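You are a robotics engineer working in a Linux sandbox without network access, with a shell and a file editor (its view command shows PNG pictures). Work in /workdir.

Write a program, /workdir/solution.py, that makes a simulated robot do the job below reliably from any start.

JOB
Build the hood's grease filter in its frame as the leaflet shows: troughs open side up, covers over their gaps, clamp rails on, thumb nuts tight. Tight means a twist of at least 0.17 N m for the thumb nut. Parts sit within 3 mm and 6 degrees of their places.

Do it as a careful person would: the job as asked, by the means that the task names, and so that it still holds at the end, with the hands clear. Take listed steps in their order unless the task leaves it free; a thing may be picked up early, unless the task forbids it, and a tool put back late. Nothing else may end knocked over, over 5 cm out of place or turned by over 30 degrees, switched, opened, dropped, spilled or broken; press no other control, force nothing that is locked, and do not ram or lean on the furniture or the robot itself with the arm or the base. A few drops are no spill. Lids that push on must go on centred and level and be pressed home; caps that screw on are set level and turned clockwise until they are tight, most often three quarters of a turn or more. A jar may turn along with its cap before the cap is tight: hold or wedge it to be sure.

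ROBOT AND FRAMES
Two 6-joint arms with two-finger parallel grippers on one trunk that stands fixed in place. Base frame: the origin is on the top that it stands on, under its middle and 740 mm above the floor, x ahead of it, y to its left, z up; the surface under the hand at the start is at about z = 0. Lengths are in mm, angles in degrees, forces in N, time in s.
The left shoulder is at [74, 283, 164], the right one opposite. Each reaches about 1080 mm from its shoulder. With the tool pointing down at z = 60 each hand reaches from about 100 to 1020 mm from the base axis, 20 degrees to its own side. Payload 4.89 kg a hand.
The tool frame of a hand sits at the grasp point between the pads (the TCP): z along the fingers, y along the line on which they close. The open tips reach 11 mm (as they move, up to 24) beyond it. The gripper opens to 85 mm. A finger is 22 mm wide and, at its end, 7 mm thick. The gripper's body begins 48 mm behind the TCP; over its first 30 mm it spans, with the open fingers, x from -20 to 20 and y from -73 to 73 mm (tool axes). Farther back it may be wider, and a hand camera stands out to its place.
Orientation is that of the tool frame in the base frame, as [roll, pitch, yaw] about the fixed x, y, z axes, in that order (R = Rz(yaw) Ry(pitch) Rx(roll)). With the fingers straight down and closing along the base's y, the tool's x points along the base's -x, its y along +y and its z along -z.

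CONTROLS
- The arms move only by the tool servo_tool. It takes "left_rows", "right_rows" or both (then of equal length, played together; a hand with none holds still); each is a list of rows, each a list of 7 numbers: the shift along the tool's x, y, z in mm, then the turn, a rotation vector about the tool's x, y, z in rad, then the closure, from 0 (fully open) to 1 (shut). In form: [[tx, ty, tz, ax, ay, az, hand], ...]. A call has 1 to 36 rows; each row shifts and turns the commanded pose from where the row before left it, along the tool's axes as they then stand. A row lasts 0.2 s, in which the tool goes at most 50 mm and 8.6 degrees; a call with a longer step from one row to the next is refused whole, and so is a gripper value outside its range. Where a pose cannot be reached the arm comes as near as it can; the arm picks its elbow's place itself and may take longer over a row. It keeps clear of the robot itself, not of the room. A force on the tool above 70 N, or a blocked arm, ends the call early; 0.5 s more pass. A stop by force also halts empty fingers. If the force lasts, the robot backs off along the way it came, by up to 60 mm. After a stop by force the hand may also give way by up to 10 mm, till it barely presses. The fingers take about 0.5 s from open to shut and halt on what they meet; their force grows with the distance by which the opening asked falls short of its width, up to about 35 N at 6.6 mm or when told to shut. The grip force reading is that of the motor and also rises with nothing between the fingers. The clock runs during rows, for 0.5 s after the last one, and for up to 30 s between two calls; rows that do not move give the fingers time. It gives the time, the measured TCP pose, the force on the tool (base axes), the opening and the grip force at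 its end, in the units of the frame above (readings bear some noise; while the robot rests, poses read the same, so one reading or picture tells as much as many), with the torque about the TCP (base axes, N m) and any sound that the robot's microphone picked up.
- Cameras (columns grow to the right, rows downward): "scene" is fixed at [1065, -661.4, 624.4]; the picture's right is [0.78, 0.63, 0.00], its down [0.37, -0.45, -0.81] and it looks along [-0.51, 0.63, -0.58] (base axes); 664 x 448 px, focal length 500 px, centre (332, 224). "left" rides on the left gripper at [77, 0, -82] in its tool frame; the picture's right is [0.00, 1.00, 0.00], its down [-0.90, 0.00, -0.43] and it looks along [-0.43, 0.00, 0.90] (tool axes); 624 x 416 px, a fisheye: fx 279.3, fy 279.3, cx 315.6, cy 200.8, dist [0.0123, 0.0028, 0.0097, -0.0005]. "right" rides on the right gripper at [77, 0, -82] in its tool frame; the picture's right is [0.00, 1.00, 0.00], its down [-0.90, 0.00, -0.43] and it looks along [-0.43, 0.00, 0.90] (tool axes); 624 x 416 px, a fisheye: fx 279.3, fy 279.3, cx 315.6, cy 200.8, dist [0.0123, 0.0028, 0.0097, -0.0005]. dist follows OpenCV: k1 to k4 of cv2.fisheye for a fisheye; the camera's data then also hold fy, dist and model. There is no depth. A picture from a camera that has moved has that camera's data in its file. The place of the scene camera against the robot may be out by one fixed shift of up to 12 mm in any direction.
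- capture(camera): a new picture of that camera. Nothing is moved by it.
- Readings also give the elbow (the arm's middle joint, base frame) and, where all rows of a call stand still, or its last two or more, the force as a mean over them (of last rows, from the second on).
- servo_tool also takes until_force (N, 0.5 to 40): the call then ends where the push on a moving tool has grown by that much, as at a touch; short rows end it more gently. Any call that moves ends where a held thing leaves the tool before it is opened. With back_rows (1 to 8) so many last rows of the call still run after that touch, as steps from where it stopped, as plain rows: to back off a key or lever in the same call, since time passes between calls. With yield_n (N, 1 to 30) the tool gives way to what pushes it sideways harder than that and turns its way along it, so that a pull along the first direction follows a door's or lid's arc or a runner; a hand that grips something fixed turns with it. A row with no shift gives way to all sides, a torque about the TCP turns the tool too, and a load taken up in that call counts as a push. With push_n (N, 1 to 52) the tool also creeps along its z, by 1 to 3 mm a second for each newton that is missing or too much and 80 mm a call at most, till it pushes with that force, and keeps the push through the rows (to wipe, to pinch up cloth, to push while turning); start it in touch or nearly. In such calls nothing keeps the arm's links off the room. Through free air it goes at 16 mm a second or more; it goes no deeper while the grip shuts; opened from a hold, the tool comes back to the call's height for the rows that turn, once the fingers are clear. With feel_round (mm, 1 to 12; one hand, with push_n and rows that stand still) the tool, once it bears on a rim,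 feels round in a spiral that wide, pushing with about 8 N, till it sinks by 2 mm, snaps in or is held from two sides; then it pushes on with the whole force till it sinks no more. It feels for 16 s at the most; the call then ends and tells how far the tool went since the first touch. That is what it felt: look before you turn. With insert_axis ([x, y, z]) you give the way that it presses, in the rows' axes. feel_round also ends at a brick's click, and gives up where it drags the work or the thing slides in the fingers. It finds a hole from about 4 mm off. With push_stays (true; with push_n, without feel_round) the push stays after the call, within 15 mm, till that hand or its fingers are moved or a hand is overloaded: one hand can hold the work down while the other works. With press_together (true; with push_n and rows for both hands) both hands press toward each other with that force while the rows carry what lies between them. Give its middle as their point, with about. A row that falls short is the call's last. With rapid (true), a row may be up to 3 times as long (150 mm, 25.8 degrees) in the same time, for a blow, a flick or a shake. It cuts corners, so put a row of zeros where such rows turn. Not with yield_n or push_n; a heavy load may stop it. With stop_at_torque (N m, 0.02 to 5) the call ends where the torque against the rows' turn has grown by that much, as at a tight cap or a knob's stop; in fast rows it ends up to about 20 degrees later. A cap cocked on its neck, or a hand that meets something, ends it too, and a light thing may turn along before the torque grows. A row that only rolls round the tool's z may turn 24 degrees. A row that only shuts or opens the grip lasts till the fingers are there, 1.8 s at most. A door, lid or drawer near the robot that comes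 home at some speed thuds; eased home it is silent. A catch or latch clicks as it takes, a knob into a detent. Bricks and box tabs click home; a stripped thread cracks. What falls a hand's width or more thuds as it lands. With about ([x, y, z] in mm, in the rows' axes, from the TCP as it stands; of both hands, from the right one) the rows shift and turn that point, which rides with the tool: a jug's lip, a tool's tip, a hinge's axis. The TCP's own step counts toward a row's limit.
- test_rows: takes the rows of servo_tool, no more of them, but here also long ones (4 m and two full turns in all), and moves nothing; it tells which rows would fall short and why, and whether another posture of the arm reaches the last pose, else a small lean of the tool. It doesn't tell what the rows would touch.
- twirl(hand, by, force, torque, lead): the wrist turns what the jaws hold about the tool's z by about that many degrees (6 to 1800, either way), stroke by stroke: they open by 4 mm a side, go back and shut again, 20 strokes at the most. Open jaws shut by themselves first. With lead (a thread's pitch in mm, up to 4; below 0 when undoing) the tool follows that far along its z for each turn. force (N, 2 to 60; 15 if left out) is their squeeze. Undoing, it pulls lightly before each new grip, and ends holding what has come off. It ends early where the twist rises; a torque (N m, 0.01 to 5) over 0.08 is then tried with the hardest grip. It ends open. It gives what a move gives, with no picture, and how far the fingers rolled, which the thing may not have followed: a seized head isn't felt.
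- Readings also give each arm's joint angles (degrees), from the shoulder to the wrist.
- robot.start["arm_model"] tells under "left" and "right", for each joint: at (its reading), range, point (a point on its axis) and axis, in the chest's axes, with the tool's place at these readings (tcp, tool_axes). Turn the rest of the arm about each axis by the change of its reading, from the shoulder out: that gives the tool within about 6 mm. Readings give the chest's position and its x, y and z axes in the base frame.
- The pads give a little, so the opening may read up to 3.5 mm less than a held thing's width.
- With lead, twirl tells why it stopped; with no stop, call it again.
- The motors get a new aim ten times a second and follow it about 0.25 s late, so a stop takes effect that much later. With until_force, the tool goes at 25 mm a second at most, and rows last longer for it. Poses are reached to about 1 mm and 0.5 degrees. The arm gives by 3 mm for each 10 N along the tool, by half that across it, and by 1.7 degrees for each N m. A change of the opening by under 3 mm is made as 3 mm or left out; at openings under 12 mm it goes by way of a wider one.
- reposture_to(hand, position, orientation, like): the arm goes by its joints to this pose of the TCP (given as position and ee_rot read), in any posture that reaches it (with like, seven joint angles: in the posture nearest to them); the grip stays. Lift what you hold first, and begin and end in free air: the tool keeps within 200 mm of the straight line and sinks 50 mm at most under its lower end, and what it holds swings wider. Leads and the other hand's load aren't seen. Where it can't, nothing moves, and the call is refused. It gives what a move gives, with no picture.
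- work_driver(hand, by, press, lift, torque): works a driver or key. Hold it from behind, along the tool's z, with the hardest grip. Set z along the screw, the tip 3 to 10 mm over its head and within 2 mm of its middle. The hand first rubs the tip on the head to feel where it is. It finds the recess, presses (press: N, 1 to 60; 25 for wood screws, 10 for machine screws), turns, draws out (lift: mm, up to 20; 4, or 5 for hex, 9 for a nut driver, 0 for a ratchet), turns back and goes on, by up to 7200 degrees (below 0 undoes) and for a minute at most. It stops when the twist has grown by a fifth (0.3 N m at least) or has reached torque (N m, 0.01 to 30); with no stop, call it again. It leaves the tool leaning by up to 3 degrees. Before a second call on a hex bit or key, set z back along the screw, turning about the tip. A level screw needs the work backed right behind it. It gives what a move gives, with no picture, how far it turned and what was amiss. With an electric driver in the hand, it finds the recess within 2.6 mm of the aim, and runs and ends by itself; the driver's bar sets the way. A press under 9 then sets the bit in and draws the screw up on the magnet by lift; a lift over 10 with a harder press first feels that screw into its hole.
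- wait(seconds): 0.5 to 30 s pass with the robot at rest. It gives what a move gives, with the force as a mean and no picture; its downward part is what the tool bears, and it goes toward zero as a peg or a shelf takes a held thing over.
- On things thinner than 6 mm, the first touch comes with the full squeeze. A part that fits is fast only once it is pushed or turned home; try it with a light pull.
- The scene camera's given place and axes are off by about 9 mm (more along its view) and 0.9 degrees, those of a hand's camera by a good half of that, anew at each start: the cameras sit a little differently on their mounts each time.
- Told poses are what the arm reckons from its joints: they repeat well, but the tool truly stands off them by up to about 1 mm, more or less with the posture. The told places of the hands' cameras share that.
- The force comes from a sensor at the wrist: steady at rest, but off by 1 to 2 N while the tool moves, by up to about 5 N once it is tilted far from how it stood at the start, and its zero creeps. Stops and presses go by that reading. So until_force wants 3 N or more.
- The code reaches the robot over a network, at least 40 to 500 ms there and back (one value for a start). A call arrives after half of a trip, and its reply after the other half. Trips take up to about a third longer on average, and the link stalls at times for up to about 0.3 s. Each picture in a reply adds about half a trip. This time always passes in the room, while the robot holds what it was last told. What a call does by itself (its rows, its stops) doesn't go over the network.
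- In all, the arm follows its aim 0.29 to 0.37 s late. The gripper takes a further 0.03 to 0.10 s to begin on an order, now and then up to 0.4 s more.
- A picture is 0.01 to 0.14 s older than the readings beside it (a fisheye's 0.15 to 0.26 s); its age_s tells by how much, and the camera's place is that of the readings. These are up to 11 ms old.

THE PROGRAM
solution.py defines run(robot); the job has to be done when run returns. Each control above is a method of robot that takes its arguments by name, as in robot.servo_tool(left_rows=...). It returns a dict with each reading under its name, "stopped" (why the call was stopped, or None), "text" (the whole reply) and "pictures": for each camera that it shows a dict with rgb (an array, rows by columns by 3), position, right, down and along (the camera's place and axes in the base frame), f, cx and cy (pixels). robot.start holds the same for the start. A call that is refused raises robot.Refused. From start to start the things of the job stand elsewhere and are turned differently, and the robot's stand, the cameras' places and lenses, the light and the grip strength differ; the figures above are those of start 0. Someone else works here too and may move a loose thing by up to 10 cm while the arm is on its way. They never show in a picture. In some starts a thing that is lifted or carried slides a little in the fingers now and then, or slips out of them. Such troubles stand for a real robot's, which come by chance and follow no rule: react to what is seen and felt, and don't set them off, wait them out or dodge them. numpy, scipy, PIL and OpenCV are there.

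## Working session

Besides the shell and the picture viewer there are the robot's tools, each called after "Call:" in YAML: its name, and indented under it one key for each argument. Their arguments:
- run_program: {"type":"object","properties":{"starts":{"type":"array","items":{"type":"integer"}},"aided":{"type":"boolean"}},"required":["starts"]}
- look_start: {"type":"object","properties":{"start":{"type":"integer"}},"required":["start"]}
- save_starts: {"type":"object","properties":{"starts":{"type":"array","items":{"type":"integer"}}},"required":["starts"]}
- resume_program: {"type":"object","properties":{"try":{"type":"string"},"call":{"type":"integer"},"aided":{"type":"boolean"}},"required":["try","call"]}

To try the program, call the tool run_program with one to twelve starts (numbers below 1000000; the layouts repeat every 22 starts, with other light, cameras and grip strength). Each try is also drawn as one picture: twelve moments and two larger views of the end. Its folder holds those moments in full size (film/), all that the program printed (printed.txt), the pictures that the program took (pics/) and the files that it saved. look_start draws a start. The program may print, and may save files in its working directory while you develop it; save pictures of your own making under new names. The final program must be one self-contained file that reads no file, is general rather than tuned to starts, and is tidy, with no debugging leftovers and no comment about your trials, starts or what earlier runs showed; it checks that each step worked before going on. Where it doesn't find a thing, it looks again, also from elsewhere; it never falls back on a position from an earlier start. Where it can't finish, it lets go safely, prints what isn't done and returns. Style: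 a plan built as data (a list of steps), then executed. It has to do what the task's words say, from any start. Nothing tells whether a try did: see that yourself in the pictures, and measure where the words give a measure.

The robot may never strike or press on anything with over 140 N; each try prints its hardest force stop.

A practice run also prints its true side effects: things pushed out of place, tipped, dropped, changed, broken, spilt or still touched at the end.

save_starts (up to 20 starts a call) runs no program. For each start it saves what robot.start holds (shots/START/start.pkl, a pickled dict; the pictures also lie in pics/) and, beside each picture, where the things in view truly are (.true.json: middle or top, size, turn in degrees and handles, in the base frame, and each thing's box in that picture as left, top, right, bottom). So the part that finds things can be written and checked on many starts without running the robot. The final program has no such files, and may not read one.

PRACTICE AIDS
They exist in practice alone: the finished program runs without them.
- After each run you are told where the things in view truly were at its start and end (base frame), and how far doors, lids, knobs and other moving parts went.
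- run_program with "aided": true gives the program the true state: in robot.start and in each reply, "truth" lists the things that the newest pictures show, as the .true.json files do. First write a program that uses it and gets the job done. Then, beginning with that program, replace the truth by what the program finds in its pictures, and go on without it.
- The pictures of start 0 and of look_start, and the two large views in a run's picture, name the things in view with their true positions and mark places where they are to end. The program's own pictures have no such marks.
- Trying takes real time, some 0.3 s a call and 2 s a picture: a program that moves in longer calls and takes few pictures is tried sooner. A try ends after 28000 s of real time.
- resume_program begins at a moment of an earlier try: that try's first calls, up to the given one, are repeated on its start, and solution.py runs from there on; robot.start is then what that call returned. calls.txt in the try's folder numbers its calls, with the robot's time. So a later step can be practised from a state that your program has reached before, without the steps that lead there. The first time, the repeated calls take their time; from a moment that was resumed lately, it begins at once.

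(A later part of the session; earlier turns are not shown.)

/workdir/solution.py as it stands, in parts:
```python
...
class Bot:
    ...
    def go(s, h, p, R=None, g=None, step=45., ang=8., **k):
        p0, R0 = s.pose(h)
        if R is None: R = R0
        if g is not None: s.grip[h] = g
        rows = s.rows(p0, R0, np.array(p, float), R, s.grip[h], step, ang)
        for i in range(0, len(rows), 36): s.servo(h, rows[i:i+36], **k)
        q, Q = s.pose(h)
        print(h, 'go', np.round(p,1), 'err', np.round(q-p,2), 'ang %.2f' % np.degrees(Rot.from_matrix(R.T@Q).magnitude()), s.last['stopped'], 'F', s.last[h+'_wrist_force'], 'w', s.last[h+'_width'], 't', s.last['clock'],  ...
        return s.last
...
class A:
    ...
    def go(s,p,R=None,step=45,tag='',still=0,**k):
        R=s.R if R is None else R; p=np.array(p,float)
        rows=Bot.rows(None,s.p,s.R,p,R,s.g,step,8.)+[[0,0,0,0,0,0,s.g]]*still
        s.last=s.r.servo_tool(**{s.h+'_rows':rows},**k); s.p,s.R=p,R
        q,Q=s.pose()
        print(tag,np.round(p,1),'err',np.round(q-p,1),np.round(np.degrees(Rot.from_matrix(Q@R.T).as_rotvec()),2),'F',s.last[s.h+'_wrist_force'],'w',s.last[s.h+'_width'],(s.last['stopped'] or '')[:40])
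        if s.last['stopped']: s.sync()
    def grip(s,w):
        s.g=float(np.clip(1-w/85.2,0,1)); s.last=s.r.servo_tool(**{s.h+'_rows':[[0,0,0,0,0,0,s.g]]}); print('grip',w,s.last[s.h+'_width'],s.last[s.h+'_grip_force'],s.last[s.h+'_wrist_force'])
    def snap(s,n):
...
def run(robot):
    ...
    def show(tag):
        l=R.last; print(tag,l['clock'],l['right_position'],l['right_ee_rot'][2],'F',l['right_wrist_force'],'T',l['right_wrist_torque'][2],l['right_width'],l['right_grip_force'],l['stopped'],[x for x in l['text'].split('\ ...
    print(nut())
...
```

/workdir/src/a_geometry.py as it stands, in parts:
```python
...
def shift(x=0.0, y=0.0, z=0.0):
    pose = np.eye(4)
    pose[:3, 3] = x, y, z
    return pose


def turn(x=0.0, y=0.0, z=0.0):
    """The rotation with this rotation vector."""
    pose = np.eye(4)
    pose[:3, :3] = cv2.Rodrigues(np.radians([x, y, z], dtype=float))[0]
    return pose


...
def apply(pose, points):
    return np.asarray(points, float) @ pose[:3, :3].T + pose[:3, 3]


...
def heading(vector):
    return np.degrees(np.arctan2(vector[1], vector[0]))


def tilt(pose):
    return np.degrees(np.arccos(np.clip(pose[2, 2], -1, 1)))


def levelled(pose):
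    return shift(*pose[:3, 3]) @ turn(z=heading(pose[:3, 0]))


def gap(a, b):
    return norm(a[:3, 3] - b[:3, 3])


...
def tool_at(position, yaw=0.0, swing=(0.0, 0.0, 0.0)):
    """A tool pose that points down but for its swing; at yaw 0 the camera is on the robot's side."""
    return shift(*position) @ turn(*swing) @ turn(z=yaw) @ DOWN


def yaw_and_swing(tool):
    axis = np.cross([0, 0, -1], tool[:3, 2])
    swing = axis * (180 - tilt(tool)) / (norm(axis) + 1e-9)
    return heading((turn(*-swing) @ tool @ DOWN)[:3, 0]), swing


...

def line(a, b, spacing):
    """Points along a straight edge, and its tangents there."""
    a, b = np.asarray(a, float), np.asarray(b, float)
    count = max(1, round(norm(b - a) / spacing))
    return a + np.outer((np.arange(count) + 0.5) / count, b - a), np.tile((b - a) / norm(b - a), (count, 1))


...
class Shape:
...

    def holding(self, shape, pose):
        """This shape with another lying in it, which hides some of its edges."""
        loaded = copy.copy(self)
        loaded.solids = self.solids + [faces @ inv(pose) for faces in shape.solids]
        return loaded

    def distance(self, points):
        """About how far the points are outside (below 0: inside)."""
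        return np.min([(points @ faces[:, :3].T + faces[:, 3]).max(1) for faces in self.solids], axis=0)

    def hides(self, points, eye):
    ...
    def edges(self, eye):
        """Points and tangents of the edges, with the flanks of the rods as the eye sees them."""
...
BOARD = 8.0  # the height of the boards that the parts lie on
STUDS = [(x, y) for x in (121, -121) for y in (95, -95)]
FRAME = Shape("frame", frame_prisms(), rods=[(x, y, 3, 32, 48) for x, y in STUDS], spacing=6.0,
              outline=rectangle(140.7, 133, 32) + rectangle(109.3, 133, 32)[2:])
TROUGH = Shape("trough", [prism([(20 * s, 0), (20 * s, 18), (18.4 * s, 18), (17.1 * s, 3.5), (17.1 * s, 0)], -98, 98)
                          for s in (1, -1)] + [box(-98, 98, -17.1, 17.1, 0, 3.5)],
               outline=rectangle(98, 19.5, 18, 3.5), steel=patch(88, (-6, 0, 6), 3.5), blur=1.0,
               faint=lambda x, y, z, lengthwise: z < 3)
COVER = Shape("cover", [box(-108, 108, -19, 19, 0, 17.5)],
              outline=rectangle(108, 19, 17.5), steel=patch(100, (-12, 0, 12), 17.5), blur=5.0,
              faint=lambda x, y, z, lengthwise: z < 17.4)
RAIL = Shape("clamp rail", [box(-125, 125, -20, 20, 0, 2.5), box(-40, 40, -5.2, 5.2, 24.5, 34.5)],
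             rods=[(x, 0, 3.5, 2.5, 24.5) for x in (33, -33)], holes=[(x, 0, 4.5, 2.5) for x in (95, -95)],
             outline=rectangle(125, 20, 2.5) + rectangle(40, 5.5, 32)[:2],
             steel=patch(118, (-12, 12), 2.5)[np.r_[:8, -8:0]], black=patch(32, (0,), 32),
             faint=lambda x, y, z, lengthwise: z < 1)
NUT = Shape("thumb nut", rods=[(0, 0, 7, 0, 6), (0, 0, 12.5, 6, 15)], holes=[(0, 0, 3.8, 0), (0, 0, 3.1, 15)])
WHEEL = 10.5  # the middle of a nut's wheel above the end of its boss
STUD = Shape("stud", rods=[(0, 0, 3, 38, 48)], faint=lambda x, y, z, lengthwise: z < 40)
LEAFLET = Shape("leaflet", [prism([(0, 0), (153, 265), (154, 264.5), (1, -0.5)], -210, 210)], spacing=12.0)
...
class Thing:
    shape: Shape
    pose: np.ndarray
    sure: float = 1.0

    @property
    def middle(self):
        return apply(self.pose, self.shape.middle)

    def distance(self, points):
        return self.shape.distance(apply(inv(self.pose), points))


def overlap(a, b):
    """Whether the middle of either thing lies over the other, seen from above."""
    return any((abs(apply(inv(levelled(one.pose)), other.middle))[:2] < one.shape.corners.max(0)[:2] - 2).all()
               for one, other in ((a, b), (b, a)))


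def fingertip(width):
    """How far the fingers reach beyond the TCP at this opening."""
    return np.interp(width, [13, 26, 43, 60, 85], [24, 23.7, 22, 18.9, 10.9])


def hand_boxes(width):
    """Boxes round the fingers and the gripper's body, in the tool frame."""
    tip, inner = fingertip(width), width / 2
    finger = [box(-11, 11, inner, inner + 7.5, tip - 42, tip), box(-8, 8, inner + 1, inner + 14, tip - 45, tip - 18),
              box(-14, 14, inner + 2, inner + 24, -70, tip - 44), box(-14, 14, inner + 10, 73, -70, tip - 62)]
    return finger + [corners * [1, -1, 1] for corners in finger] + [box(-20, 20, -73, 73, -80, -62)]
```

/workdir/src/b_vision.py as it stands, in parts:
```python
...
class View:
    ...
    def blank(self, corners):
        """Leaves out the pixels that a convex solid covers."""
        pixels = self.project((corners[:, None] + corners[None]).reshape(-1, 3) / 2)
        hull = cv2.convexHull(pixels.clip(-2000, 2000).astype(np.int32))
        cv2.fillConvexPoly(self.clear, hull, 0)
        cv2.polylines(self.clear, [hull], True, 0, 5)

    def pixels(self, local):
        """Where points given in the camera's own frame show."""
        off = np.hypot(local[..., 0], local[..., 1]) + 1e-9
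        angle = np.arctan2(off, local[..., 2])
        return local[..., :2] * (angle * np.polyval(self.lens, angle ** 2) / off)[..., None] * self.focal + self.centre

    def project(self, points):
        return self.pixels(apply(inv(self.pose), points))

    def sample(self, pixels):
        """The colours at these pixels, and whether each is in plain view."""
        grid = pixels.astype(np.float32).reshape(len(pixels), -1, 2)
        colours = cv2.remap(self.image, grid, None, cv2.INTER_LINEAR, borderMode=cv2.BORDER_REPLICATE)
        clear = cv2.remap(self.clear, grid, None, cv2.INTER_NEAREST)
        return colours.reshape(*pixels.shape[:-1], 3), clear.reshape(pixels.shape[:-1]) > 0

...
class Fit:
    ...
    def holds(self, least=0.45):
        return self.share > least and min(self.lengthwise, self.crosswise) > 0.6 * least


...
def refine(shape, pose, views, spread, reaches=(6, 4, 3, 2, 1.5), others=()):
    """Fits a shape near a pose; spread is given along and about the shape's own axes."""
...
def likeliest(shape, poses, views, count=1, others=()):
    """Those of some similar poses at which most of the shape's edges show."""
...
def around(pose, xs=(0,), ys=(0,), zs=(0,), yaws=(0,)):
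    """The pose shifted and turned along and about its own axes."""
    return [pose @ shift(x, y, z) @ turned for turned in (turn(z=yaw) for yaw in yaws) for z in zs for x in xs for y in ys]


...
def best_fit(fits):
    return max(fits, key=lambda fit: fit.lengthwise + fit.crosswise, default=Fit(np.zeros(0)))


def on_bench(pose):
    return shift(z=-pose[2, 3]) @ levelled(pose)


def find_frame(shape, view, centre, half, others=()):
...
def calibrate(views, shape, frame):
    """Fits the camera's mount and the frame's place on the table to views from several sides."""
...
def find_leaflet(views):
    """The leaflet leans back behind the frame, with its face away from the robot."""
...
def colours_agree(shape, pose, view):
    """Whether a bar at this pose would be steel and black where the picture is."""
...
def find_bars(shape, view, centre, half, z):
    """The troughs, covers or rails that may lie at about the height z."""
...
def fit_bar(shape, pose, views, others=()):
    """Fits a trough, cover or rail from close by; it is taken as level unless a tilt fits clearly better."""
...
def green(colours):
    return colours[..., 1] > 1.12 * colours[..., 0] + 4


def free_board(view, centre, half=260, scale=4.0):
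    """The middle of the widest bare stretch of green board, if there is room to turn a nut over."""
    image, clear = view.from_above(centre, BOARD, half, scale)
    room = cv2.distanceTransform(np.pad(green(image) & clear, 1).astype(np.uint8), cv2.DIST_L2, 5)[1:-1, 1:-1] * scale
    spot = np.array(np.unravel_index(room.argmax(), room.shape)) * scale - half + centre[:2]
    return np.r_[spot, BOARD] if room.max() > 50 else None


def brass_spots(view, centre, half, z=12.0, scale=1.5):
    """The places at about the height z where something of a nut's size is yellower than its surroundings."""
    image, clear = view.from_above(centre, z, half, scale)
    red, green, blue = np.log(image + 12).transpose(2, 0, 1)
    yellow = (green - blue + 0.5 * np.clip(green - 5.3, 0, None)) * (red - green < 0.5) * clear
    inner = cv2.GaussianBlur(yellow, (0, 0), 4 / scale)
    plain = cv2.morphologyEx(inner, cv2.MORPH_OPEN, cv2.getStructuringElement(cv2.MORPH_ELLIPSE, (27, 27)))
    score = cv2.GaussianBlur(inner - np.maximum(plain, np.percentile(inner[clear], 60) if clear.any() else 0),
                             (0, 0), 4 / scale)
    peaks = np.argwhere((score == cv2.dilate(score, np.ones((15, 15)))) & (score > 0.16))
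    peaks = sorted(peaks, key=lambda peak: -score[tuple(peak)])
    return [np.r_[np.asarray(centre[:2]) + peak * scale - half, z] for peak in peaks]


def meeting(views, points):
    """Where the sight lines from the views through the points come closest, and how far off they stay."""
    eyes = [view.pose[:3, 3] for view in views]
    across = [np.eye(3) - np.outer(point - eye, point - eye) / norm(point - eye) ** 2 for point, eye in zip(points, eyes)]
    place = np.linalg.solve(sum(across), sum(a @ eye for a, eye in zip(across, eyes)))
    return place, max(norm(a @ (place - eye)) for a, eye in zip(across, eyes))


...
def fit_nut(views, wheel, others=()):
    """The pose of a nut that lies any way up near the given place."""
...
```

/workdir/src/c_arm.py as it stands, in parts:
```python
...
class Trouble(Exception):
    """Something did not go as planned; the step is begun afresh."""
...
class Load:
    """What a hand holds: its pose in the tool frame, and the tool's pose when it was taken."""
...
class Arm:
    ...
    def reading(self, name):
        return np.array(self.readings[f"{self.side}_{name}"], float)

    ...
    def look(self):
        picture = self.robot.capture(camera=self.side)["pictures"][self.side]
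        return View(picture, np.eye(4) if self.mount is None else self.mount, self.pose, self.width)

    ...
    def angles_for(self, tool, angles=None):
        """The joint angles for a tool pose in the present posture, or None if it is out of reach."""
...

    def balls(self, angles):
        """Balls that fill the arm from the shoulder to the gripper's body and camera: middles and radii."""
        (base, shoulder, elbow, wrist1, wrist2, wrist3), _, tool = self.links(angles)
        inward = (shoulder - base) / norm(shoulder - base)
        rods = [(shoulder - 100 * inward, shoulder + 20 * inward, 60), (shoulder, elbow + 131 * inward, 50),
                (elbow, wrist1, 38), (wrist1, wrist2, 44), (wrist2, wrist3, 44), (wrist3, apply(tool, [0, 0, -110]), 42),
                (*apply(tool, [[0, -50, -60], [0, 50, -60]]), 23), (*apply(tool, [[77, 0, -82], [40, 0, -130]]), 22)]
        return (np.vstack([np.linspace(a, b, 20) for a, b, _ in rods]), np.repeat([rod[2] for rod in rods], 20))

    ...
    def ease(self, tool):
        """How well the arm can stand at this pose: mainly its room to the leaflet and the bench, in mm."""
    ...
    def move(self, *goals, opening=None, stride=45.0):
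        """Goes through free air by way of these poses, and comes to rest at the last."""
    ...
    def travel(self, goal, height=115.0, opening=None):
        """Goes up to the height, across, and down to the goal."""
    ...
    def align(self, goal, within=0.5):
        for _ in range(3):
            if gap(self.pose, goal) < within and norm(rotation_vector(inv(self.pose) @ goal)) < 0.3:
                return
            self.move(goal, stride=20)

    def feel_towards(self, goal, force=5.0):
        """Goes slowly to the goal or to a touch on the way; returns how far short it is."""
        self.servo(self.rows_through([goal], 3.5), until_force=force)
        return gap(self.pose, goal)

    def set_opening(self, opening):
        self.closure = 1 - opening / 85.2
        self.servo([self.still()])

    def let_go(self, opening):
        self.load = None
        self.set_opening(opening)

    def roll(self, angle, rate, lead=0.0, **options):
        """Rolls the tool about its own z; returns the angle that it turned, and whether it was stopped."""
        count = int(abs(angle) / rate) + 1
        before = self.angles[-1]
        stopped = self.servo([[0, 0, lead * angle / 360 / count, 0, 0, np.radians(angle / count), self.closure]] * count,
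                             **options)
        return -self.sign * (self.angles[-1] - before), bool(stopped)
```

```bash
cd /workdir && python3 - <<'E'
import re
p='src/a_geometry.py'; s=open(p).read()
s=s.replace('''    def holding(self, shape, pose):
        """This shape with another lying in it, which hides some of its edges."""
        loaded = copy.copy(self)
        loaded.solids = self.solids + [faces @ inv(pose) for faces in shape.solids]
        return loaded
''','''    def holding(self, shape, pose):
        """This shape with another lying in it, which hides some of its edges; a rail shows its own instead."""
        loaded = copy.copy(self)
        loaded.solids = self.solids + [faces @ inv(pose) for faces in shape.solids]
        if shape is RAIL:
            loaded.points = np.vstack([self.points, apply(pose, shape.points)])
            loaded.tangents = np.vstack([self.tangents, shape.tangents @ pose[:3, :3].T])
        return loaded
''')
s=s.replace('''    def distance(self, points):
        return self.shape.distance(apply(inv(self.pose), points))
''','''    @property
    def corners(self):
        return apply(self.pose, self.shape.corners)

    def distance(self, points):
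        return self.shape.distance(apply(inv(self.pose), points))
''')
s=s.replace('''def line(a, b, spacing):''','''def halfway(corners):
    """The corners of a solid and the points halfway between any two of them."""
    return (corners[:, None] + corners[None]).reshape(-1, 3) / 2


def line(a, b, spacing):''')
open(p,'w').write(s)
p='src/b_vision.py'; s=open(p).read()
s=s.replace('''        pixels = self.project((corners[:, None] + corners[None]).reshape(-1, 3) / 2)
        hull = cv2.convexHull(pixels.clip(-2000, 2000).astype(np.int32))
''','''        hull = cv2.convexHull(self.project(halfway(corners)).clip(-2000, 2000).astype(np.int32))
''')
s=s.replace('''        cv2.polylines(self.clear, [hull], True, 0, 5)
''','''        cv2.polylines(self.clear, [hull], True, 0, 5)
        vars(self).pop("directions", None)
''')
s=s.replace('''    peaks = sorted(peaks, key=lambda peak: -score[tuple(peak)])
    return [np.r_[np.asarray(centre[:2]) + peak * scale - half, z] for peak in peaks]
''','''    return [Thing(NUT, shift(*np.asarray(centre[:2]) + peak * scale - half, z - NUT.middle[2]),
                  min(1.0, 3 * score[tuple(peak)])) for peak in peaks]
''')
s=s.replace('''def brass_spots(view, centre, half, z=12.0, scale=1.5):
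    """The places at about the height z where something of a nut's size is yellower than its surroundings."""''','''def find_nuts(view, centre, half, z=12.0, scale=1.5):
    """What may be nuts at about the height z: spots of their size that are yellower than their surroundings."""''')
open(p,'w').write(s)
E
cat > src/d_job.py <<'E'


# ---------------------------------------------------------------- the job

@dataclass(frozen=True, eq=False)
class Kind:
    """How one kind of part is handled; the heights are those of its underside."""
    shape: Shape
    side: str  # the arm on whose side it is laid out
    seats: list  # its places in the frame
    grip: np.ndarray  # the tool's pose on it
    openings: tuple  # of the fingers on their way down to it, widest first
    squeeze: float  # the opening asked to hold it
    width: float  # the opening read when it is held
    release: float  # the opening that frees it in the frame
    carry: float  # its height on the way
    aside: tuple  # how far from its seat it is held for a free look at that
    hover: float  # its height for the last look
    play: tuple  # how far it may have slid in the fingers, along and about its axes


def grip_at(along, height):
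    return shift(along, 0, height) @ turn(x=180)


TROUGHS = Kind(TROUGH, "right", [shift(0, y, 3) for y in (-90, -30, 30, 90)], grip_at(10, 25.5), (52, 46),
               squeeze=31, width=39.9, release=47, carry=65, aside=(35, 0), hover=36, play=(4, .02, .05, .02, 3, .02))
COVERS = Kind(COVER, "left", [shift(0, y, 14) for y in (-60, 0, 60)], grip_at(24, 27), (52, 46),
              squeeze=31, width=39.9, release=47, carry=65, aside=(35, 0), hover=36, play=(4, .02, .05, .02, 3, .02))
RAILS = Kind(RAIL, "left", [shift(x, 0, 32) @ turn(z=90) for x in (121, -121)], grip_at(8, 44.5), (30,),
             squeeze=0, width=12, release=20, carry=82, aside=(0, 40), hover=52, play=(4, 1, 2, 1, 3, 1))
NUTS = Kind(NUT, "right", [shift(x, y, 35) for x, y in STUDS], grip_at(0, 26.5), (36, 32),
            squeeze=15, width=24, release=33, carry=82, aside=(-35, 0), hover=70, play=(2, .3, 1, .02, 5, .02))

APPROACH = 19.0  # the way from the last look at a part down to the grip
ON_STUD = 41.5  # the height of a nut that has dropped onto the start of its thread
STROKE = 150.0  # how far the wrist rolls to either side when it turns a nut
TIGHT = 0.26  # N m
RETRIES = [(0, 0), (0, 0), (1.2, 0), (-1.2, 0), (0, 1.2), (0, -1.2), (0, 0)]  # shifts for a part that is caught
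FLAT = (4, 4, 0.5, 0.02, 0.02, 1.5)  # the spread of a fit that only slides and turns on the bench


def lookouts(arm):
    """Poses for a look over the frame and its front, and over the middle, far and near parts of the arm's side."""
    y = 300 * arm.sign
    return {"frame": tool_at((520, 40, 300)), "front": tool_at((600, 0, 280)) @ turn(y=-10),
            "side": tool_at((510, y, 300)), "far": tool_at((560, y, 300)) @ turn(y=-15),
            "near": tool_at((450, y, 300)) @ turn(y=15), "outer": tool_at((480, 1.6 * y, 300))}


def resting(pose, heights):
    """A pose that is all but level and at one of these heights is taken to be just that."""
    height = min(heights, key=lambda z: abs(z - pose[2, 3]))
    return shift(z=height) @ on_bench(pose) if tilt(pose) < 2.5 and abs(height - pose[2, 3]) < 4 else pose


class Job:
    def __init__(self, robot):
        self.robot = robot
        readings = dict(robot.start)
        self.arms = {side: Arm(robot, side, readings) for side in ("right", "left")}
        self.frame = None  # with all that has been built into it
        self.free = {kind: list(kind.seats) for kind in (TROUGHS, COVERS, RAILS, NUTS)}
        self.built = []  # the parts in their seats, in the frame's own axes
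        self.loose = []  # the parts that have been seen lying about
        self.failures = []  # the places where a part has been tried in vain
        self.leaflet = None

    # the arms' turns

    def park(self, arm):
        pose = tool_at((400, 330 * arm.sign, 450))
        if gap(arm.pose, pose) > 10:
            arm.travel(pose)

    def use(self, side):
        for arm in self.arms.values():
            if arm.side != side:
                self.park(arm)
        return self.arms[side]

    def look_from(self, arm, pose):
        arm.travel(pose, opening=85)
        return arm.look()

    # the frame

    def search_frame(self, arm, first):
        shape, places = self.frame.shape if self.frame else FRAME, lookouts(arm)
        for name in dict.fromkeys((first, "frame", "front", "side")):
            view = self.look_from(arm, places[name])
            pose = find_frame(shape, view, (480, 40), 200)
            if pose is not None:
                if self.frame and pose[:3, 0] @ self.frame.pose[:3, 0] < 0:
                    pose = pose @ turn(z=180)
                self.frame = Thing(shape, pose)
                return view
        raise Trouble("the frame is not to be seen")

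    def survey(self, side):
        """Finds the frame and the leaflet, and learns from the frame how the hand's camera truly sits."""
        arm = self.use(side)
        views = [self.search_frame(arm, "side")]
        x, y = self.frame.pose[:2, 3]
        for place, yaw in (((x, y - 17 * arm.sign, 220), 90), ((x - 40, y, 300), 180)):
            views.append(self.look_from(arm, tool_at(place, -arm.sign * yaw)))
        found = calibrate(views, self.frame.shape, self.frame.pose)
        if found is None:
            raise Trouble("the views of the frame do not agree")
        arm.mount, self.frame.pose = found
        for view in views:
            view.pose = view.told @ arm.mount
        leaflet = find_leaflet(views[1:])
        if leaflet is not None:
            self.leaflet = Thing(LEAFLET, leaflet)
            for each in self.arms.values():
                each.leaflet = leaflet
        note("survey", self.frame.pose, leaflet, arm.mount)

    def refit_frame(self, views, others=()):
        shape = self.frame.shape
        near = likeliest(shape, around(self.frame.pose, span(8, 2), span(8, 2), yaws=span(2, 1)), views, 2, others)
        fit = best_fit(refine(shape, pose, views, FLAT, (4, 3, 2, 1.5), others) for pose in near)
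        note("frame", fit, inv(self.frame.pose) @ fit.pose)
        if not fit.holds(0.4):
            raise Trouble("the frame is not where it was")
        self.frame.pose = fit.pose

    def seat_under(self, kind, pose, within):
        """The free seat, if any, whose middle is this near to the pose, seen from above."""
        local = inv(self.frame.pose) @ pose
        return next((seat for seat in self.free[kind] if norm((local - seat)[:2, 3]) < within), None)

    def build_in(self, kind, seat, pose):
        self.free[kind] = [other for other in self.free[kind] if other is not seat]
        self.built.append(Thing(kind.shape, pose))
        self.frame = Thing(self.frame.shape.holding(kind.shape, pose), self.frame.pose)

    # finding the loose parts

    def scan(self, kind, view):
        """Notes the loose parts that this view shows."""
        centre = np.r_[np.clip(view.pose[0, 3] + 60, 420, 520), view.pose[1, 3]]
        built = [Thing(part.shape, self.frame.pose @ part.pose) for part in self.built]
        if kind is NUTS:
            for part in built:
                if part.shape is NUT:
                    view.blank(part.middle + 1.6 * (part.corners - part.middle))
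            found = [nut for nut in find_nuts(view, centre, 360) if 100 < nut.middle[0] < 740
                     and not (self.leaflet and LEAFLET.hides(apply(inv(self.leaflet.pose), [nut.middle]),
                                                             apply(inv(self.leaflet.pose), view.pose[:3, 3]))[0])]
        else:
            shapes = [COVER, RAIL] if kind is COVERS else [kind.shape]
            found = [bar for shape in shapes for z in ((BOARD, 30) if self.failures else (BOARD,))
                     for bar in find_bars(shape, view, centre, 240, z)]
            found = [bar for bar in found if (self.frame.distance(apply(bar.pose, bar.shape.steel)) < -3).mean() < 0.3
                     and not any(part.shape is bar.shape and gap(part.pose, bar.pose) < 20 for part in built)]
        kept = []
        for thing in sorted(found, key=lambda thing: -thing.sure):
            if not any(overlap(thing, other) and abs(thing.pose[:3, 0] @ other.pose[:3, 0]) > 0.95 for other in kept):
                kept.append(thing)
        self.loose = kept + [thing for thing in self.loose if not any(overlap(thing, new) for new in kept)]
        note("scan", *kept)

    def promise(self, thing):
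        return thing.sure - 0.25 * sum(norm(thing.middle[:2] - place[:2]) < 25 for place in self.failures)

    def seek(self, kind):
        """The next part of this kind: what lies on the frame or on other parts goes first."""
        def known(least):
            return [thing for thing in self.loose if thing.shape is kind.shape and self.promise(thing) > least]

        other = "left" if kind.side == "right" else "right"
        tour = ([(kind.side, name) for name in ("front", "far", "near", "outer", "frame")]
                + [(other, "far"), (other, "near")] if kind is NUTS
                else [(kind.side, name) for name in ("side", "far", "near", "outer", "frame")])
        for side, name in tour:
            if known(0.7):
                break
            arm = self.use(side)
            self.scan(kind, self.look_from(arm, lookouts(arm)[name]))
        candidates = known(0.7) or known(0.0)
        if not candidates:
            raise Trouble(f"no {kind.shape.name} is to be seen")
        thing = max(candidates, key=lambda thing: overlap(thing, self.frame) + (
            0.001 * thing.middle[1] if kind is NUTS else self.promise(thing) + 0.1 * (thing.middle[2] > 30)))
        self.loose.remove(thing)
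        self.target = thing.middle
        return thing

    # taking a part and setting it down

    def room(self, tool, opening):
        """How far the fingers at this pose are from the frame and the loose parts."""
        points = apply(tool, np.vstack([halfway(corners) for corners in hand_boxes(opening)]))
        return min(thing.distance(points).min() for thing in self.loose + [self.frame])

    def take(self, arm, kind, thing, grip, opening):
        """Grips the part with the tool at the pose grip on it, and lifts it."""
        back = shift(z=-APPROACH)
        arm.travel(thing.pose @ grip @ back, opening=opening)
        fit = refine(kind.shape, thing.pose, [arm.look()], (2, 2, 0.05, 0.02, 0.02, 0.02 if kind is NUTS else 1),
                     (6, 4, 3, 2), self.loose + [self.frame])
        note("pre", fit, inv(thing.pose) @ fit.pose)
        if not fit.holds(0.3) or gap(fit.pose, thing.pose) > 5:
            raise Trouble(f"the {kind.shape.name} is not where it was")
        arm.align(fit.pose @ grip @ back)
        short = arm.feel_towards(fit.pose @ grip)
        if short > 6.5:
            raise Trouble(f"the fingers met something on their way down to the {kind.shape.name}")
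        if short > 1.5:
            arm.move(arm.pose @ shift(z=-1))
        arm.set_opening(kind.squeeze)
        note("grip", short, arm.width)
        if abs(arm.width - kind.width) > 2.5:
            arm.let_go(opening)
            raise Trouble(f"the {kind.shape.name} is not well in the fingers")
        slid = (inv(fit.pose @ grip) @ arm.pose)[:3, 3] * [1, 0, 1]
        arm.load = Load(kind.shape, inv(grip @ shift(*slid)), arm.pose, arm.width)
        arm.move(shift(z=25) @ arm.pose, stride=15)

    def set_down(self, arm, tool, opening):
        """Lowers what the hand holds at this pose till it is borne, and lets go."""
        arm.travel(shift(z=20) @ tool, height=125)
        arm.feel_towards(shift(z=-10) @ tool, force=4)
        arm.move(shift(z=0.7) @ arm.pose)
        arm.let_go(opening)
        arm.move(shift(z=40) @ arm.pose, stride=20)

    def refit_load(self, arm, kind):
        """Sees how the part lies in the fingers; returns the view without it."""
        view, held = arm.look(), arm.held[0]
        fit = refine(kind.shape, held.pose, [view], kind.play)
        if not fit.holds(0.5):
            starts = [held.pose @ shift(x, 0, z) @ turn(y=pitch) for pitch in span(15, 1.5)
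                      for x in span(16, 2) for z in span(6, 3)]
            fit = best_fit([fit] + [refine(kind.shape, pose, [view], kind.play)
                                    for pose in likeliest(kind.shape, starts, [view], 3)])
        note("held", fit, inv(held.pose) @ fit.pose)
        if not fit.holds(0.35):
            raise Trouble(f"the {kind.shape.name} has turned in the fingers")
        arm.load.pose = inv(arm.pose) @ fit.pose
        view.blank(arm.held[0].corners)
        return view

    def set_in(self, arm, kind, seat, rest):
        """Brings the held part over its seat and lowers it till it is borne at the height rest."""
        def tool(height, x=0.0, y=0.0):
            place = self.frame.pose @ seat @ shift(x, y, height - seat[2, 3])
            return place @ inv(arm.load.pose)

        inward = -np.sign(inv(seat)[1, 3]) or 1
        site = tool(kind.carry, kind.aside[0], -inward * kind.aside[1])
        arm.travel(site, height=site[2, 3])
        views = [self.refit_load(arm, kind)]
        self.refit_frame(views)
        for retry in RETRIES:
            arm.move(tool(kind.hover), stride=20)
            views = [views[0], self.refit_load(arm, kind)]
            self.refit_frame(views[1:] if kind in (TROUGHS, COVERS) else views)
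            if kind is NUTS:
                self.refit_stud(seat, views)
            arm.align(tool(kind.hover, *retry))
            if kind.hover > 53:
                arm.move(tool(52, *retry), stride=20)
            arm.feel_towards(tool(rest - 3, *retry))
            above = (inv(self.frame.pose) @ arm.held[0].pose)[2, 3] - rest
            note("set", above, arm.reading("wrist_force"), arm.reading("wrist_torque"))
            if above < 2.5:
                return
            arm.move(shift(z=12) @ arm.pose, stride=15)
        raise Trouble(f"the {kind.shape.name} does not go into its seat")

    # troughs, covers and rails

    def grips_on(self, arm, kind, thing, turns):
        """The best grip on a part that may be taken at any of these turns, and the opening for it."""
        def merit(choice):
            tool = thing.pose @ choice[0]
            return arm.ease(tool) + 4 * min(self.room(tool, choice[1]), 4) + 0.2 * choice[1]

        return max(((turn(z=angle) @ kind.grip, opening) for angle in turns for opening in kind.openings), key=merit)

    def inspect_bar(self, arm, kind, bar):
        grip, opening = self.grips_on(arm, kind, bar, (0, 180))
        arm.travel(shift(z=75) @ levelled(bar.pose) @ grip, opening=opening)
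        view = arm.look()
        if overlap(bar, self.frame):
            self.refit_frame([view], [bar])
        fit = fit_bar(kind.shape, bar.pose, [view], self.loose + [self.frame])
        note("bar", fit, fit.pose, inv(self.frame.pose) @ fit.pose)
        if not fit.holds(0.45) or not colours_agree(kind.shape, fit.pose, view):
            raise Trouble(f"no {kind.shape.name} lies where one was seen")
        bar.pose = resting(fit.pose, (kind.seats[0][2, 3], 32) if overlap(bar, self.frame) else (0, BOARD))

    def lay_bar(self, kind):
        bar = self.seek(kind)
        arm = self.use(kind.side)
        for _ in range(4):
            self.inspect_bar(arm, kind, bar)
            seat, local = self.seat_under(kind, bar.pose, 2.8), inv(self.frame.pose) @ bar.pose
            if seat is not None and gap(local, seat) < 3 and abs(local[:3, 0] @ seat[:3, 0]) > np.cos(np.radians(2)):
                return self.build_in(kind, seat, local)
            grip, opening = self.grips_on(arm, kind, bar, (0, 180))
            if grip[0, 0] < 0:
                bar.pose = bar.pose @ turn(z=180)
            self.take(arm, kind, bar, kind.grip, opening)
            near = self.seat_under(kind, bar.pose, 25)
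            seat = max(((self.free[kind][0] if near is None else near) @ turn(z=angle) for angle in (0, 180)),
                       key=lambda seat: arm.ease(self.frame.pose @ seat @ kind.grip))
            self.set_in(arm, kind, seat, seat[2, 3])
            bar.pose = self.frame.pose @ seat
            arm.let_go(kind.release)
            arm.move(shift(z=30) @ arm.pose, stride=15)
        raise Trouble(f"the {kind.shape.name} does not stay in its seat")

    # thumb nuts

    def refit_stud(self, seat, views):
        """Shifts the frame so that this stud is just where it shows."""
        pose = self.frame.pose @ shift(*seat[:2, 3])
        fit = refine(STUD, pose, views, (1.5, 1.5, 0.05, 0.02, 0.02, 0.02), (4, 3, 2, 1.5))
        note("stud", fit, inv(pose) @ fit.pose)
        if fit.share > 0.4 and gap(fit.pose, pose) < 2.5:
            self.frame.pose = shift(*(fit.pose - pose)[:2, 3]) @ self.frame.pose

    def inspect_nut(self, arm, nut):
        """Looks at a nut from two sides to see where and which way up it lies; returns the views."""
        place = nut.middle
        pairs = [[tool_at((*place[:2], 105), yaw + step) for step in (0, side)]
                 for yaw in range(0, 360, 40) for side in (80, -80)]
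        views, spots = [], []
        for tool in max(pairs, key=lambda pair: 1.5 * arm.ease(pair[0]) + arm.ease(pair[1])):
            arm.travel(tool, height=105, opening=NUTS.openings[0])
            views.append(arm.look())
            seen = [spot.middle for spot in find_nuts(views[-1], place, 60, place[2])]
            if not seen:
                raise Trouble("no thumb nut lies where one was seen")
            spots.append(min(seen, key=lambda spot: norm(spot - (spots[0] if spots else place))))
        wheel, off = meeting(views, spots)
        fit = fit_nut(views, wheel, [self.frame]) if off < 6 else None
        note("nut", wheel, off, fit, fit and fit.pose)
        if fit is None:
            raise Trouble("no thumb nut lies where one was seen")
        nut.pose = resting(shift(*fit.pose[:3, 3]) if tilt(fit.pose) < 4 else fit.pose, (0, BOARD))
        return views

    def nut_grip(self, arm, nut, grips, view):
        """The best of these grips (the tool's pose on the nut, a bonus), and the opening for it."""
        def merit(choice):
            (grip, bonus), opening = choice
            tool = nut.pose @ grip
            tips = apply(tool, np.vstack([halfway(corners[corners[:, 2] > 0]) for corners in hand_boxes(opening)[:5:4]]))
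            low = tips[tips[:, 2] < BOARD + 1] * [1, 1, 0] + [0, 0, BOARD]
            on_board = len(low) > 0 and green(view.sample(view.project(low))[0]).any()
            return arm.ease(tool) + 4 * min(self.room(tool, opening), 5) + 0.5 * opening + bonus - 15 * on_board

        (grip, _), opening = max(((grip, opening) for grip in grips for opening in NUTS.openings), key=merit)
        return grip, opening

    def bare_spot(self, arm):
        for name in ("side", "far", "near"):
            spot = free_board(self.look_from(arm, lookouts(arm)[name]), (500, 320 * arm.sign), 200)
            if spot is not None:
                return spot
        raise Trouble("there is no room to turn a thumb nut over")

    def turn_up(self, arm, nut, view, spot):
        """Takes a fallen nut across its wheel, tips it towards upright and sets it down on the spot."""
        wheel, lean, floor = apply(nut.pose, [0, 0, WHEEL]), tilt(nut.pose), nut.corners[:, 2].min()
        grips = []
        for towards in range(0, 360, 30) if lean > 165 else [heading(nut.pose[:3, 2])]:
            for pitch in np.array([1, 0.5, 0]) * min(30, 0.4 * lean):
                tool = tool_at(wheel, towards + 180) @ turn(y=-pitch) @ shift(z=6 - fingertip(NUTS.width))
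                lowest = apply(tool, hand_boxes(NUTS.width)[0])[:, 2].min()
                grips.append((inv(nut.pose) @ shift(z=max(0, floor + 1.2 - lowest)) @ tool, 0.4 * pitch))
        grip, opening = self.nut_grip(arm, nut, grips, view)
        self.take(arm, NUTS, nut, grip, opening)
        pitch = min(50, lean - (180 - tilt(arm.pose)))
        wheel = apply(arm.load.pose, [0, 0, WHEEL])
        tool = max((tool_at(spot + [0, 0, 13], yaw) @ turn(y=pitch) @ shift(*-wheel) for yaw in range(0, 360, 30)),
                   key=arm.ease)
        self.set_down(arm, tool, 36)
        nut.pose = shift(*spot)

    def regrip(self, arm, seat, turned):
        """Takes the nut afresh, with the wrist rolled back for a full stroke."""
        arm.set_opening(NUTS.release)
        arm.roll(-STROKE - arm.rolled, 23.5)
        place = self.frame.pose @ seat @ shift(z=max(0, ON_STUD - seat[2, 3] - turned / 360)) @ NUTS.grip
        arm.align(tool_at(place[:3, 3], yaw_and_swing(arm.pose)[0]), within=0.8)
        arm.set_opening(NUTS.squeeze)
        if abs(arm.width - NUTS.width) > 2.5:
            raise Trouble("the thumb nut is not on its stud")

    def tighten(self, arm, seat, turned):
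        """Runs the nut down in quick strokes, then tightens it slowly."""
        while True:
            angle, stopped = arm.roll(STROKE - arm.rolled, 23.5, lead=1.0, stop_at_torque=0.15)
            turned += angle
            note("stroke", turned, stopped, arm.reading("wrist_force"), arm.reading("wrist_torque"), arm.width)
            if turned > 9 * 360:
                raise Trouble("the thumb nut does not take the thread")
            self.regrip(arm, seat, turned)
            if stopped:
                break
        curve(arm)
        angle, stopped = arm.roll(120, 3.0, stop_at_torque=TIGHT)
        note("tight", turned + angle, angle, stopped, arm.reading("wrist_torque"))
        arm.set_opening(NUTS.release)
        arm.move(shift(z=30) @ arm.pose, stride=15)
        if not stopped:
            raise Trouble("the thumb nut has not come tight")

    def screw_on(self, kind):
        nut = self.seek(kind)
        tools = [tool_at((*nut.middle[:2], 40), yaw) for yaw in (0, 90, 180, 270)]
        arm = self.use(max(self.arms, key=lambda side: max(map(self.arms[side].ease, tools)) + 12 * (side == kind.side)))
        views, spot = self.inspect_nut(arm, nut), None
        for _ in range(4):
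            if tilt(nut.pose) > 20:
                spot = self.bare_spot(arm) if spot is None else spot
                self.turn_up(arm, nut, views[-1], spot)
                views = self.inspect_nut(arm, nut)
        if tilt(nut.pose) > 20:
            raise Trouble("the thumb nut does not stay upright")
        seat = self.seat_under(kind, nut.pose, 4)
        if seat is None:
            grip, opening = self.nut_grip(arm, nut, [(turn(z=a) @ kind.grip, 0) for a in range(0, 360, 20)], views[-1])
            nut.pose = nut.pose @ grip @ inv(kind.grip)
            self.take(arm, kind, nut, kind.grip, opening)
            seat = max(self.free[kind], key=lambda seat: arm.ease(tool_at(apply(self.frame.pose @ seat, [0, 0, 35]))))
            start = arm.rolled_back(tool_at(apply(self.frame.pose @ seat, [0, 0, 35])), STROKE - 10)
            yaw = heading((inv(self.frame.pose) @ start)[:3, 0])
            self.set_in(arm, kind, seat @ turn(z=yaw), ON_STUD)
            arm.load = None
            turned = 0.0
        else:
            self.frame.pose = shift(*(nut.pose - self.frame.pose @ seat)[:2, 3]) @ self.frame.pose
            turned = 360 * np.clip(ON_STUD - nut.pose[2, 3], 0, 6)
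            arm.travel(nut.pose @ kind.grip @ shift(z=-APPROACH), opening=kind.openings[0])
            arm.feel_towards(nut.pose @ kind.grip)
            self.regrip(arm, seat, turned)
        self.tighten(arm, seat, turned)
        self.inspect_nut(arm, nut)
        local = inv(self.frame.pose) @ nut.pose
        note("final nut", local)
        if gap(local, seat) > 3 or tilt(local) > 6:
            raise Trouble("the thumb nut is not down on its rail")
        self.build_in(kind, seat, seat)

    # carrying out the plan

    def free_hands(self):
        """Puts back what a hand holds, and lifts the hands off the work."""
        for arm in self.arms.values():
            if arm.load:
                if arm.pose[2, 3] < 100:
                    arm.move(shift(z=25) @ arm.pose, stride=15)
                self.set_down(arm, arm.load.taken_at, arm.load.width + 8)
            elif arm.pose[2, 3] < 100:
                if arm.reading("grip_force") > 10:
                    arm.set_opening(arm.width + 8)
                arm.move(shift(z=105 - arm.pose[2, 3]) @ arm.pose, stride=20)

    def attempt(self, step, tries=7):
        for trial in range(tries):
            self.target = None
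            try:
                if trial:
                    self.free_hands()
                    self.loose = []
                    if step.subject in self.free:
                        self.scan(step.subject, self.search_frame(self.use(step.subject.side), "frame"))
                step.action(self, step.subject)
                note("DONE", step.name)
                return True
            except (Trouble, self.robot.Refused) as trouble:
                print(f"{step.name}: {trouble}")
                note("TROUBLE", str(trouble))
                if self.target is not None:
                    self.failures.append(self.target)
        return False

    def withdraw(self):
        for action in [self.free_hands] + [lambda arm=arm: self.park(arm) for arm in self.arms.values()]:
            try:
                action()
            except (Trouble, self.robot.Refused) as trouble:
                print(f"withdrawing: {trouble}")


@dataclass(frozen=True)
class Step:
    name: str
    action: object
    subject: object


PLAN = [Step(f"survey by the {side} hand", Job.survey, side) for side in ("left", "right")] + [
    Step(f"{kind.shape.name} {number}", action, kind)
    for kind, action in ((TROUGHS, Job.lay_bar), (COVERS, Job.lay_bar), (RAILS, Job.lay_bar), (NUTS, Job.screw_on))
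    for number in range(1, len(kind.seats) + 1)]


def run(robot):
    job = Job(robot)
    for index, step in enumerate(PLAN):
        if not job.attempt(step):
            print("Not done:", ", ".join(step.name for step in PLAN[index:]))
            break
    job.withdraw()
E
python3 - <<'E'
p='/workdir/src/c_arm.py'; s=open(p).read()
s=s.replace('''    @property
    def width(self):''','''    @property
    def rolled(self):
        """How far the wrist stands clockwise of the middle of its range."""
        return -self.sign * self.angles[-1]

    @property
    def width(self):''')
s=s.replace('''    def balls(self, angles):''','''    def rolled_back(self, tool, angle):
        """This pose, rolled so that the wrist stands that far anticlockwise of the middle of its range."""
        for roll in (0, 90):
            angles = self.angles_for(tool @ turn(z=roll))
            if angles is not None:
                return tool @ turn(z=roll + self.sign * angles[-1] - angle)
        raise Trouble(f"the {self.side} arm cannot reach {tool[:3, 3].round()}")

    def balls(self, angles):''')
s=s.replace('''        before = self.angles[-1]
''','''        before = self.rolled
''').replace("return -self.sign * (self.angles[-1] - before), bool(stopped)","return self.rolled - before, bool(stopped)")
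open(p,'w').write(s)
E
cat > src/dev_tail.txt <<'E'


# ---- development only
import os, pickle, time, json
_LOG = open("log.txt", "w")
_STATE = {"n": 0, "pic": 0, "clock": 0}
def _fmt(x):
    if isinstance(x, Fit): return "fit[%.2f %.2f %.2f]" % (x.lengthwise, x.crosswise, x.share)
    if isinstance(x, Thing): return "%s%s%.2f" % (x.shape.name[:5], _fmt(x.pose), x.sure)
    if isinstance(x, np.ndarray) and x.shape == (4, 4):
        return "(%.1f %.1f %.1f y%.1f r%.1f p%.1f)" % (*x[:3, 3], *Rotation.from_matrix(x[:3, :3]).as_euler("ZYX", degrees=True)[[0, 2, 1]])
    if isinstance(x, np.ndarray): return str(np.round(x, 2).tolist())
    if isinstance(x, float): return "%.2f" % x
    return str(x)
def note(*a):
    print("c%d p%d t%.0f" % (_STATE["n"], _STATE["pic"], _STATE["clock"]), *map(_fmt, a), file=_LOG, flush=True)
def curve(arm):
    pass
class _Robot:
    def __init__(s, r): s.r, s.start, s.Refused = r, r.start, r.Refused
    def __getattr__(s, name):
        def call(**k):
            out = getattr(s.r, name)(**k)
            _STATE["n"] += 1; _STATE["clock"] = out.get("clock", _STATE["clock"])
            if out.get("stopped") and "torque grew" not in out["stopped"] and "push" not in out["stopped"][:90]: note("  stop:", out["stopped"][:200])
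            for l in out.get("text", "").split("\n"):
                if "sound" in l or "hear" in l or "thud" in l or "crack" in l: note("  text:", l[:200])
            if name == "capture":
                _STATE["pic"] += 1
                _STATE["last"] = out
            return out
        return call
_look = Arm.look
def _devlook(self):
    v = _look(self)
    out = _STATE["last"]; p = dict(out["pictures"][self.side]); rgb = p.pop("rgb")
    job = _STATE["job"]
    pickle.dump(dict(pic=p, png=cv2.imencode(".png", np.asarray(rgb))[1], side=self.side, mount=self.mount, tool=self.pose, width=self.width, truth=out.get("truth"),
                     load=self.load and (self.load.shape.name, self.load.pose), frame=job.frame and job.frame.pose,
                     built=[(t.shape.name, t.pose) for t in job.built], loose=[(t.shape.name, t.pose) for t in job.loose]), open("v%03d.pkl" % _STATE["pic"], "wb"))
    return v
Arm.look = _devlook
_init = Job.__init__
def _devinit(self, robot):
    _init(self, robot); _STATE["job"] = self
Job.__init__ = _devinit
_run = run
def run(robot):
    cv2.setNumThreads(1)
    t = time.time()
    try: _run(_Robot(robot))
    finally: note("END real %.0f cpu %.0f" % (time.time() - t, time.process_time()))
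E
cat > mk.sh <<'E'
#!/bin/bash
# mk.sh [extra.py ...] : development build
cd /workdir; cat src/[a-z]_*.py src/dev_tail.txt "$@" > solution.py; python3 -m py_compile solution.py && wc -l solution.py
E
chmod +x mk.sh; ./mk.sh; python3 -m pyflakes solution.py 2>/dev/null | head
```

```text
1413 solution.py
```

```bash
cd /workdir && python3 - <<'E'
p='src/d_job.py'; s=open(p).read()
s=s.replace('''        inward = -np.sign(inv(seat)[1, 3]) or 1
        site = tool(kind.carry, kind.aside[0], -inward * kind.aside[1])
''','''        site = tool(kind.carry, kind.aside[0], np.copysign(kind.aside[1], inv(seat)[1, 3]))
''')
s=s.replace('''            if above < 2.5:
                return
''','''            if above < 2.5:
                self.frame.pose = shift(*(self.frame.pose @ seat)[:3, :2] @ retry) @ self.frame.pose
                return
''')
s=s.replace('''            arm.load = None
            turned = 0.0
''','''            arm.load, turned = None, 0.0
            if tilt(arm.pose) < 178.5:
                self.regrip(arm, seat, turned)
''')
s=s.replace('''        self.leaflet = None

    # the arms' turns''','''        self.target = None  # the place of the part that is being tried
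        self.leaflet = None

    # the arms' turns''')
open(p,'w').write(s)
p='src/dev_tail.txt'; s=open(p).read()
s=s.replace('''def curve(arm):''','''    if a[0] == "DONE":
        j = _STATE["job"]
        pickle.dump(dict(step=a[1], mounts={k: v.mount for k, v in j.arms.items()}, closure={k: v.closure for k, v in j.arms.items()}, frame=j.frame.pose, leaflet=j.leaflet and j.leaflet.pose,
                         built=[(t.shape.name, t.pose) for t in j.built], loose=[(t.shape.name, t.pose, t.sure) for t in j.loose]), open("state_%d.pkl" % _STATE["n"], "wb"))
RESUME = None
def _restore(j):
    global PLAN
    st = pickle.load(open(RESUME, "rb")); K = {k.shape.name: k for k in j.free}
    _STATE["n"] = int(RESUME.split("_")[-1][:-4])
    j.frame = Thing(FRAME, st["frame"])
    if st["leaflet"] is not None: j.leaflet = Thing(LEAFLET, st["leaflet"])
    for k, a in j.arms.items(): a.mount, a.closure, a.leaflet = st["mounts"][k], st["closure"][k], st["leaflet"]
    for n, p in st["built"]: j.build_in(K[n], j.seat_under(K[n], j.frame.pose @ p, 10), p)
    j.loose = [Thing(K[n].shape, p, s) for n, p, s in st["loose"]]
    PLAN = PLAN[[s.name for s in PLAN].index(st["step"]) + 1:]
def curve(arm):''')
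s=s.replace('''_init(self, robot); _STATE["job"] = self''','''_init(self, robot); _STATE["job"] = self
    if RESUME: _restore(self)''')
s=s.replace('''def __init__(s, r): s.r, s.start, s.Refused = r, r.start, r.Refused''','''def __init__(s, r):
        s.r, s.start, s.Refused = r, dict(r.start), r.Refused
        if RESUME and "arm_model" not in s.start: s.start["arm_model"] = pickle.load(open(os.path.dirname(RESUME) + "/model.pkl", "rb"))
        pickle.dump(s.start["arm_model"], open("model.pkl", "wb"))''')
open(p,'w').write(s)
E
cat > x_curve.py <<'E'
def curve(arm):
    for i in range(30):
        arm.roll(4, 4.1); T = arm.reading("wrist_torque")[2]
        note("curve", float(arm.rolled), float(T), arm.reading("wrist_force"))
        if abs(T) > 0.27: break
E
./mk.sh x_curve.py; python3 - <<'E'
import runpy,os,pickle
os.chdir('/tmp')
g=runpy.run_path('/workdir/solution.py')
print([s.name for s in g['PLAN']])
E
```

```text
1439 solution.py
['survey by the left hand', 'survey by the right hand', 'trough 1', 'trough 2', 'trough 3', 'trough 4', 'cover 1', 'cover 2', 'cover 3', 'clamp rail 1', 'clamp rail 2', 'thumb nut 1', 'thumb nut 2', 'thumb nut 3', 'thumb nut 4']
```

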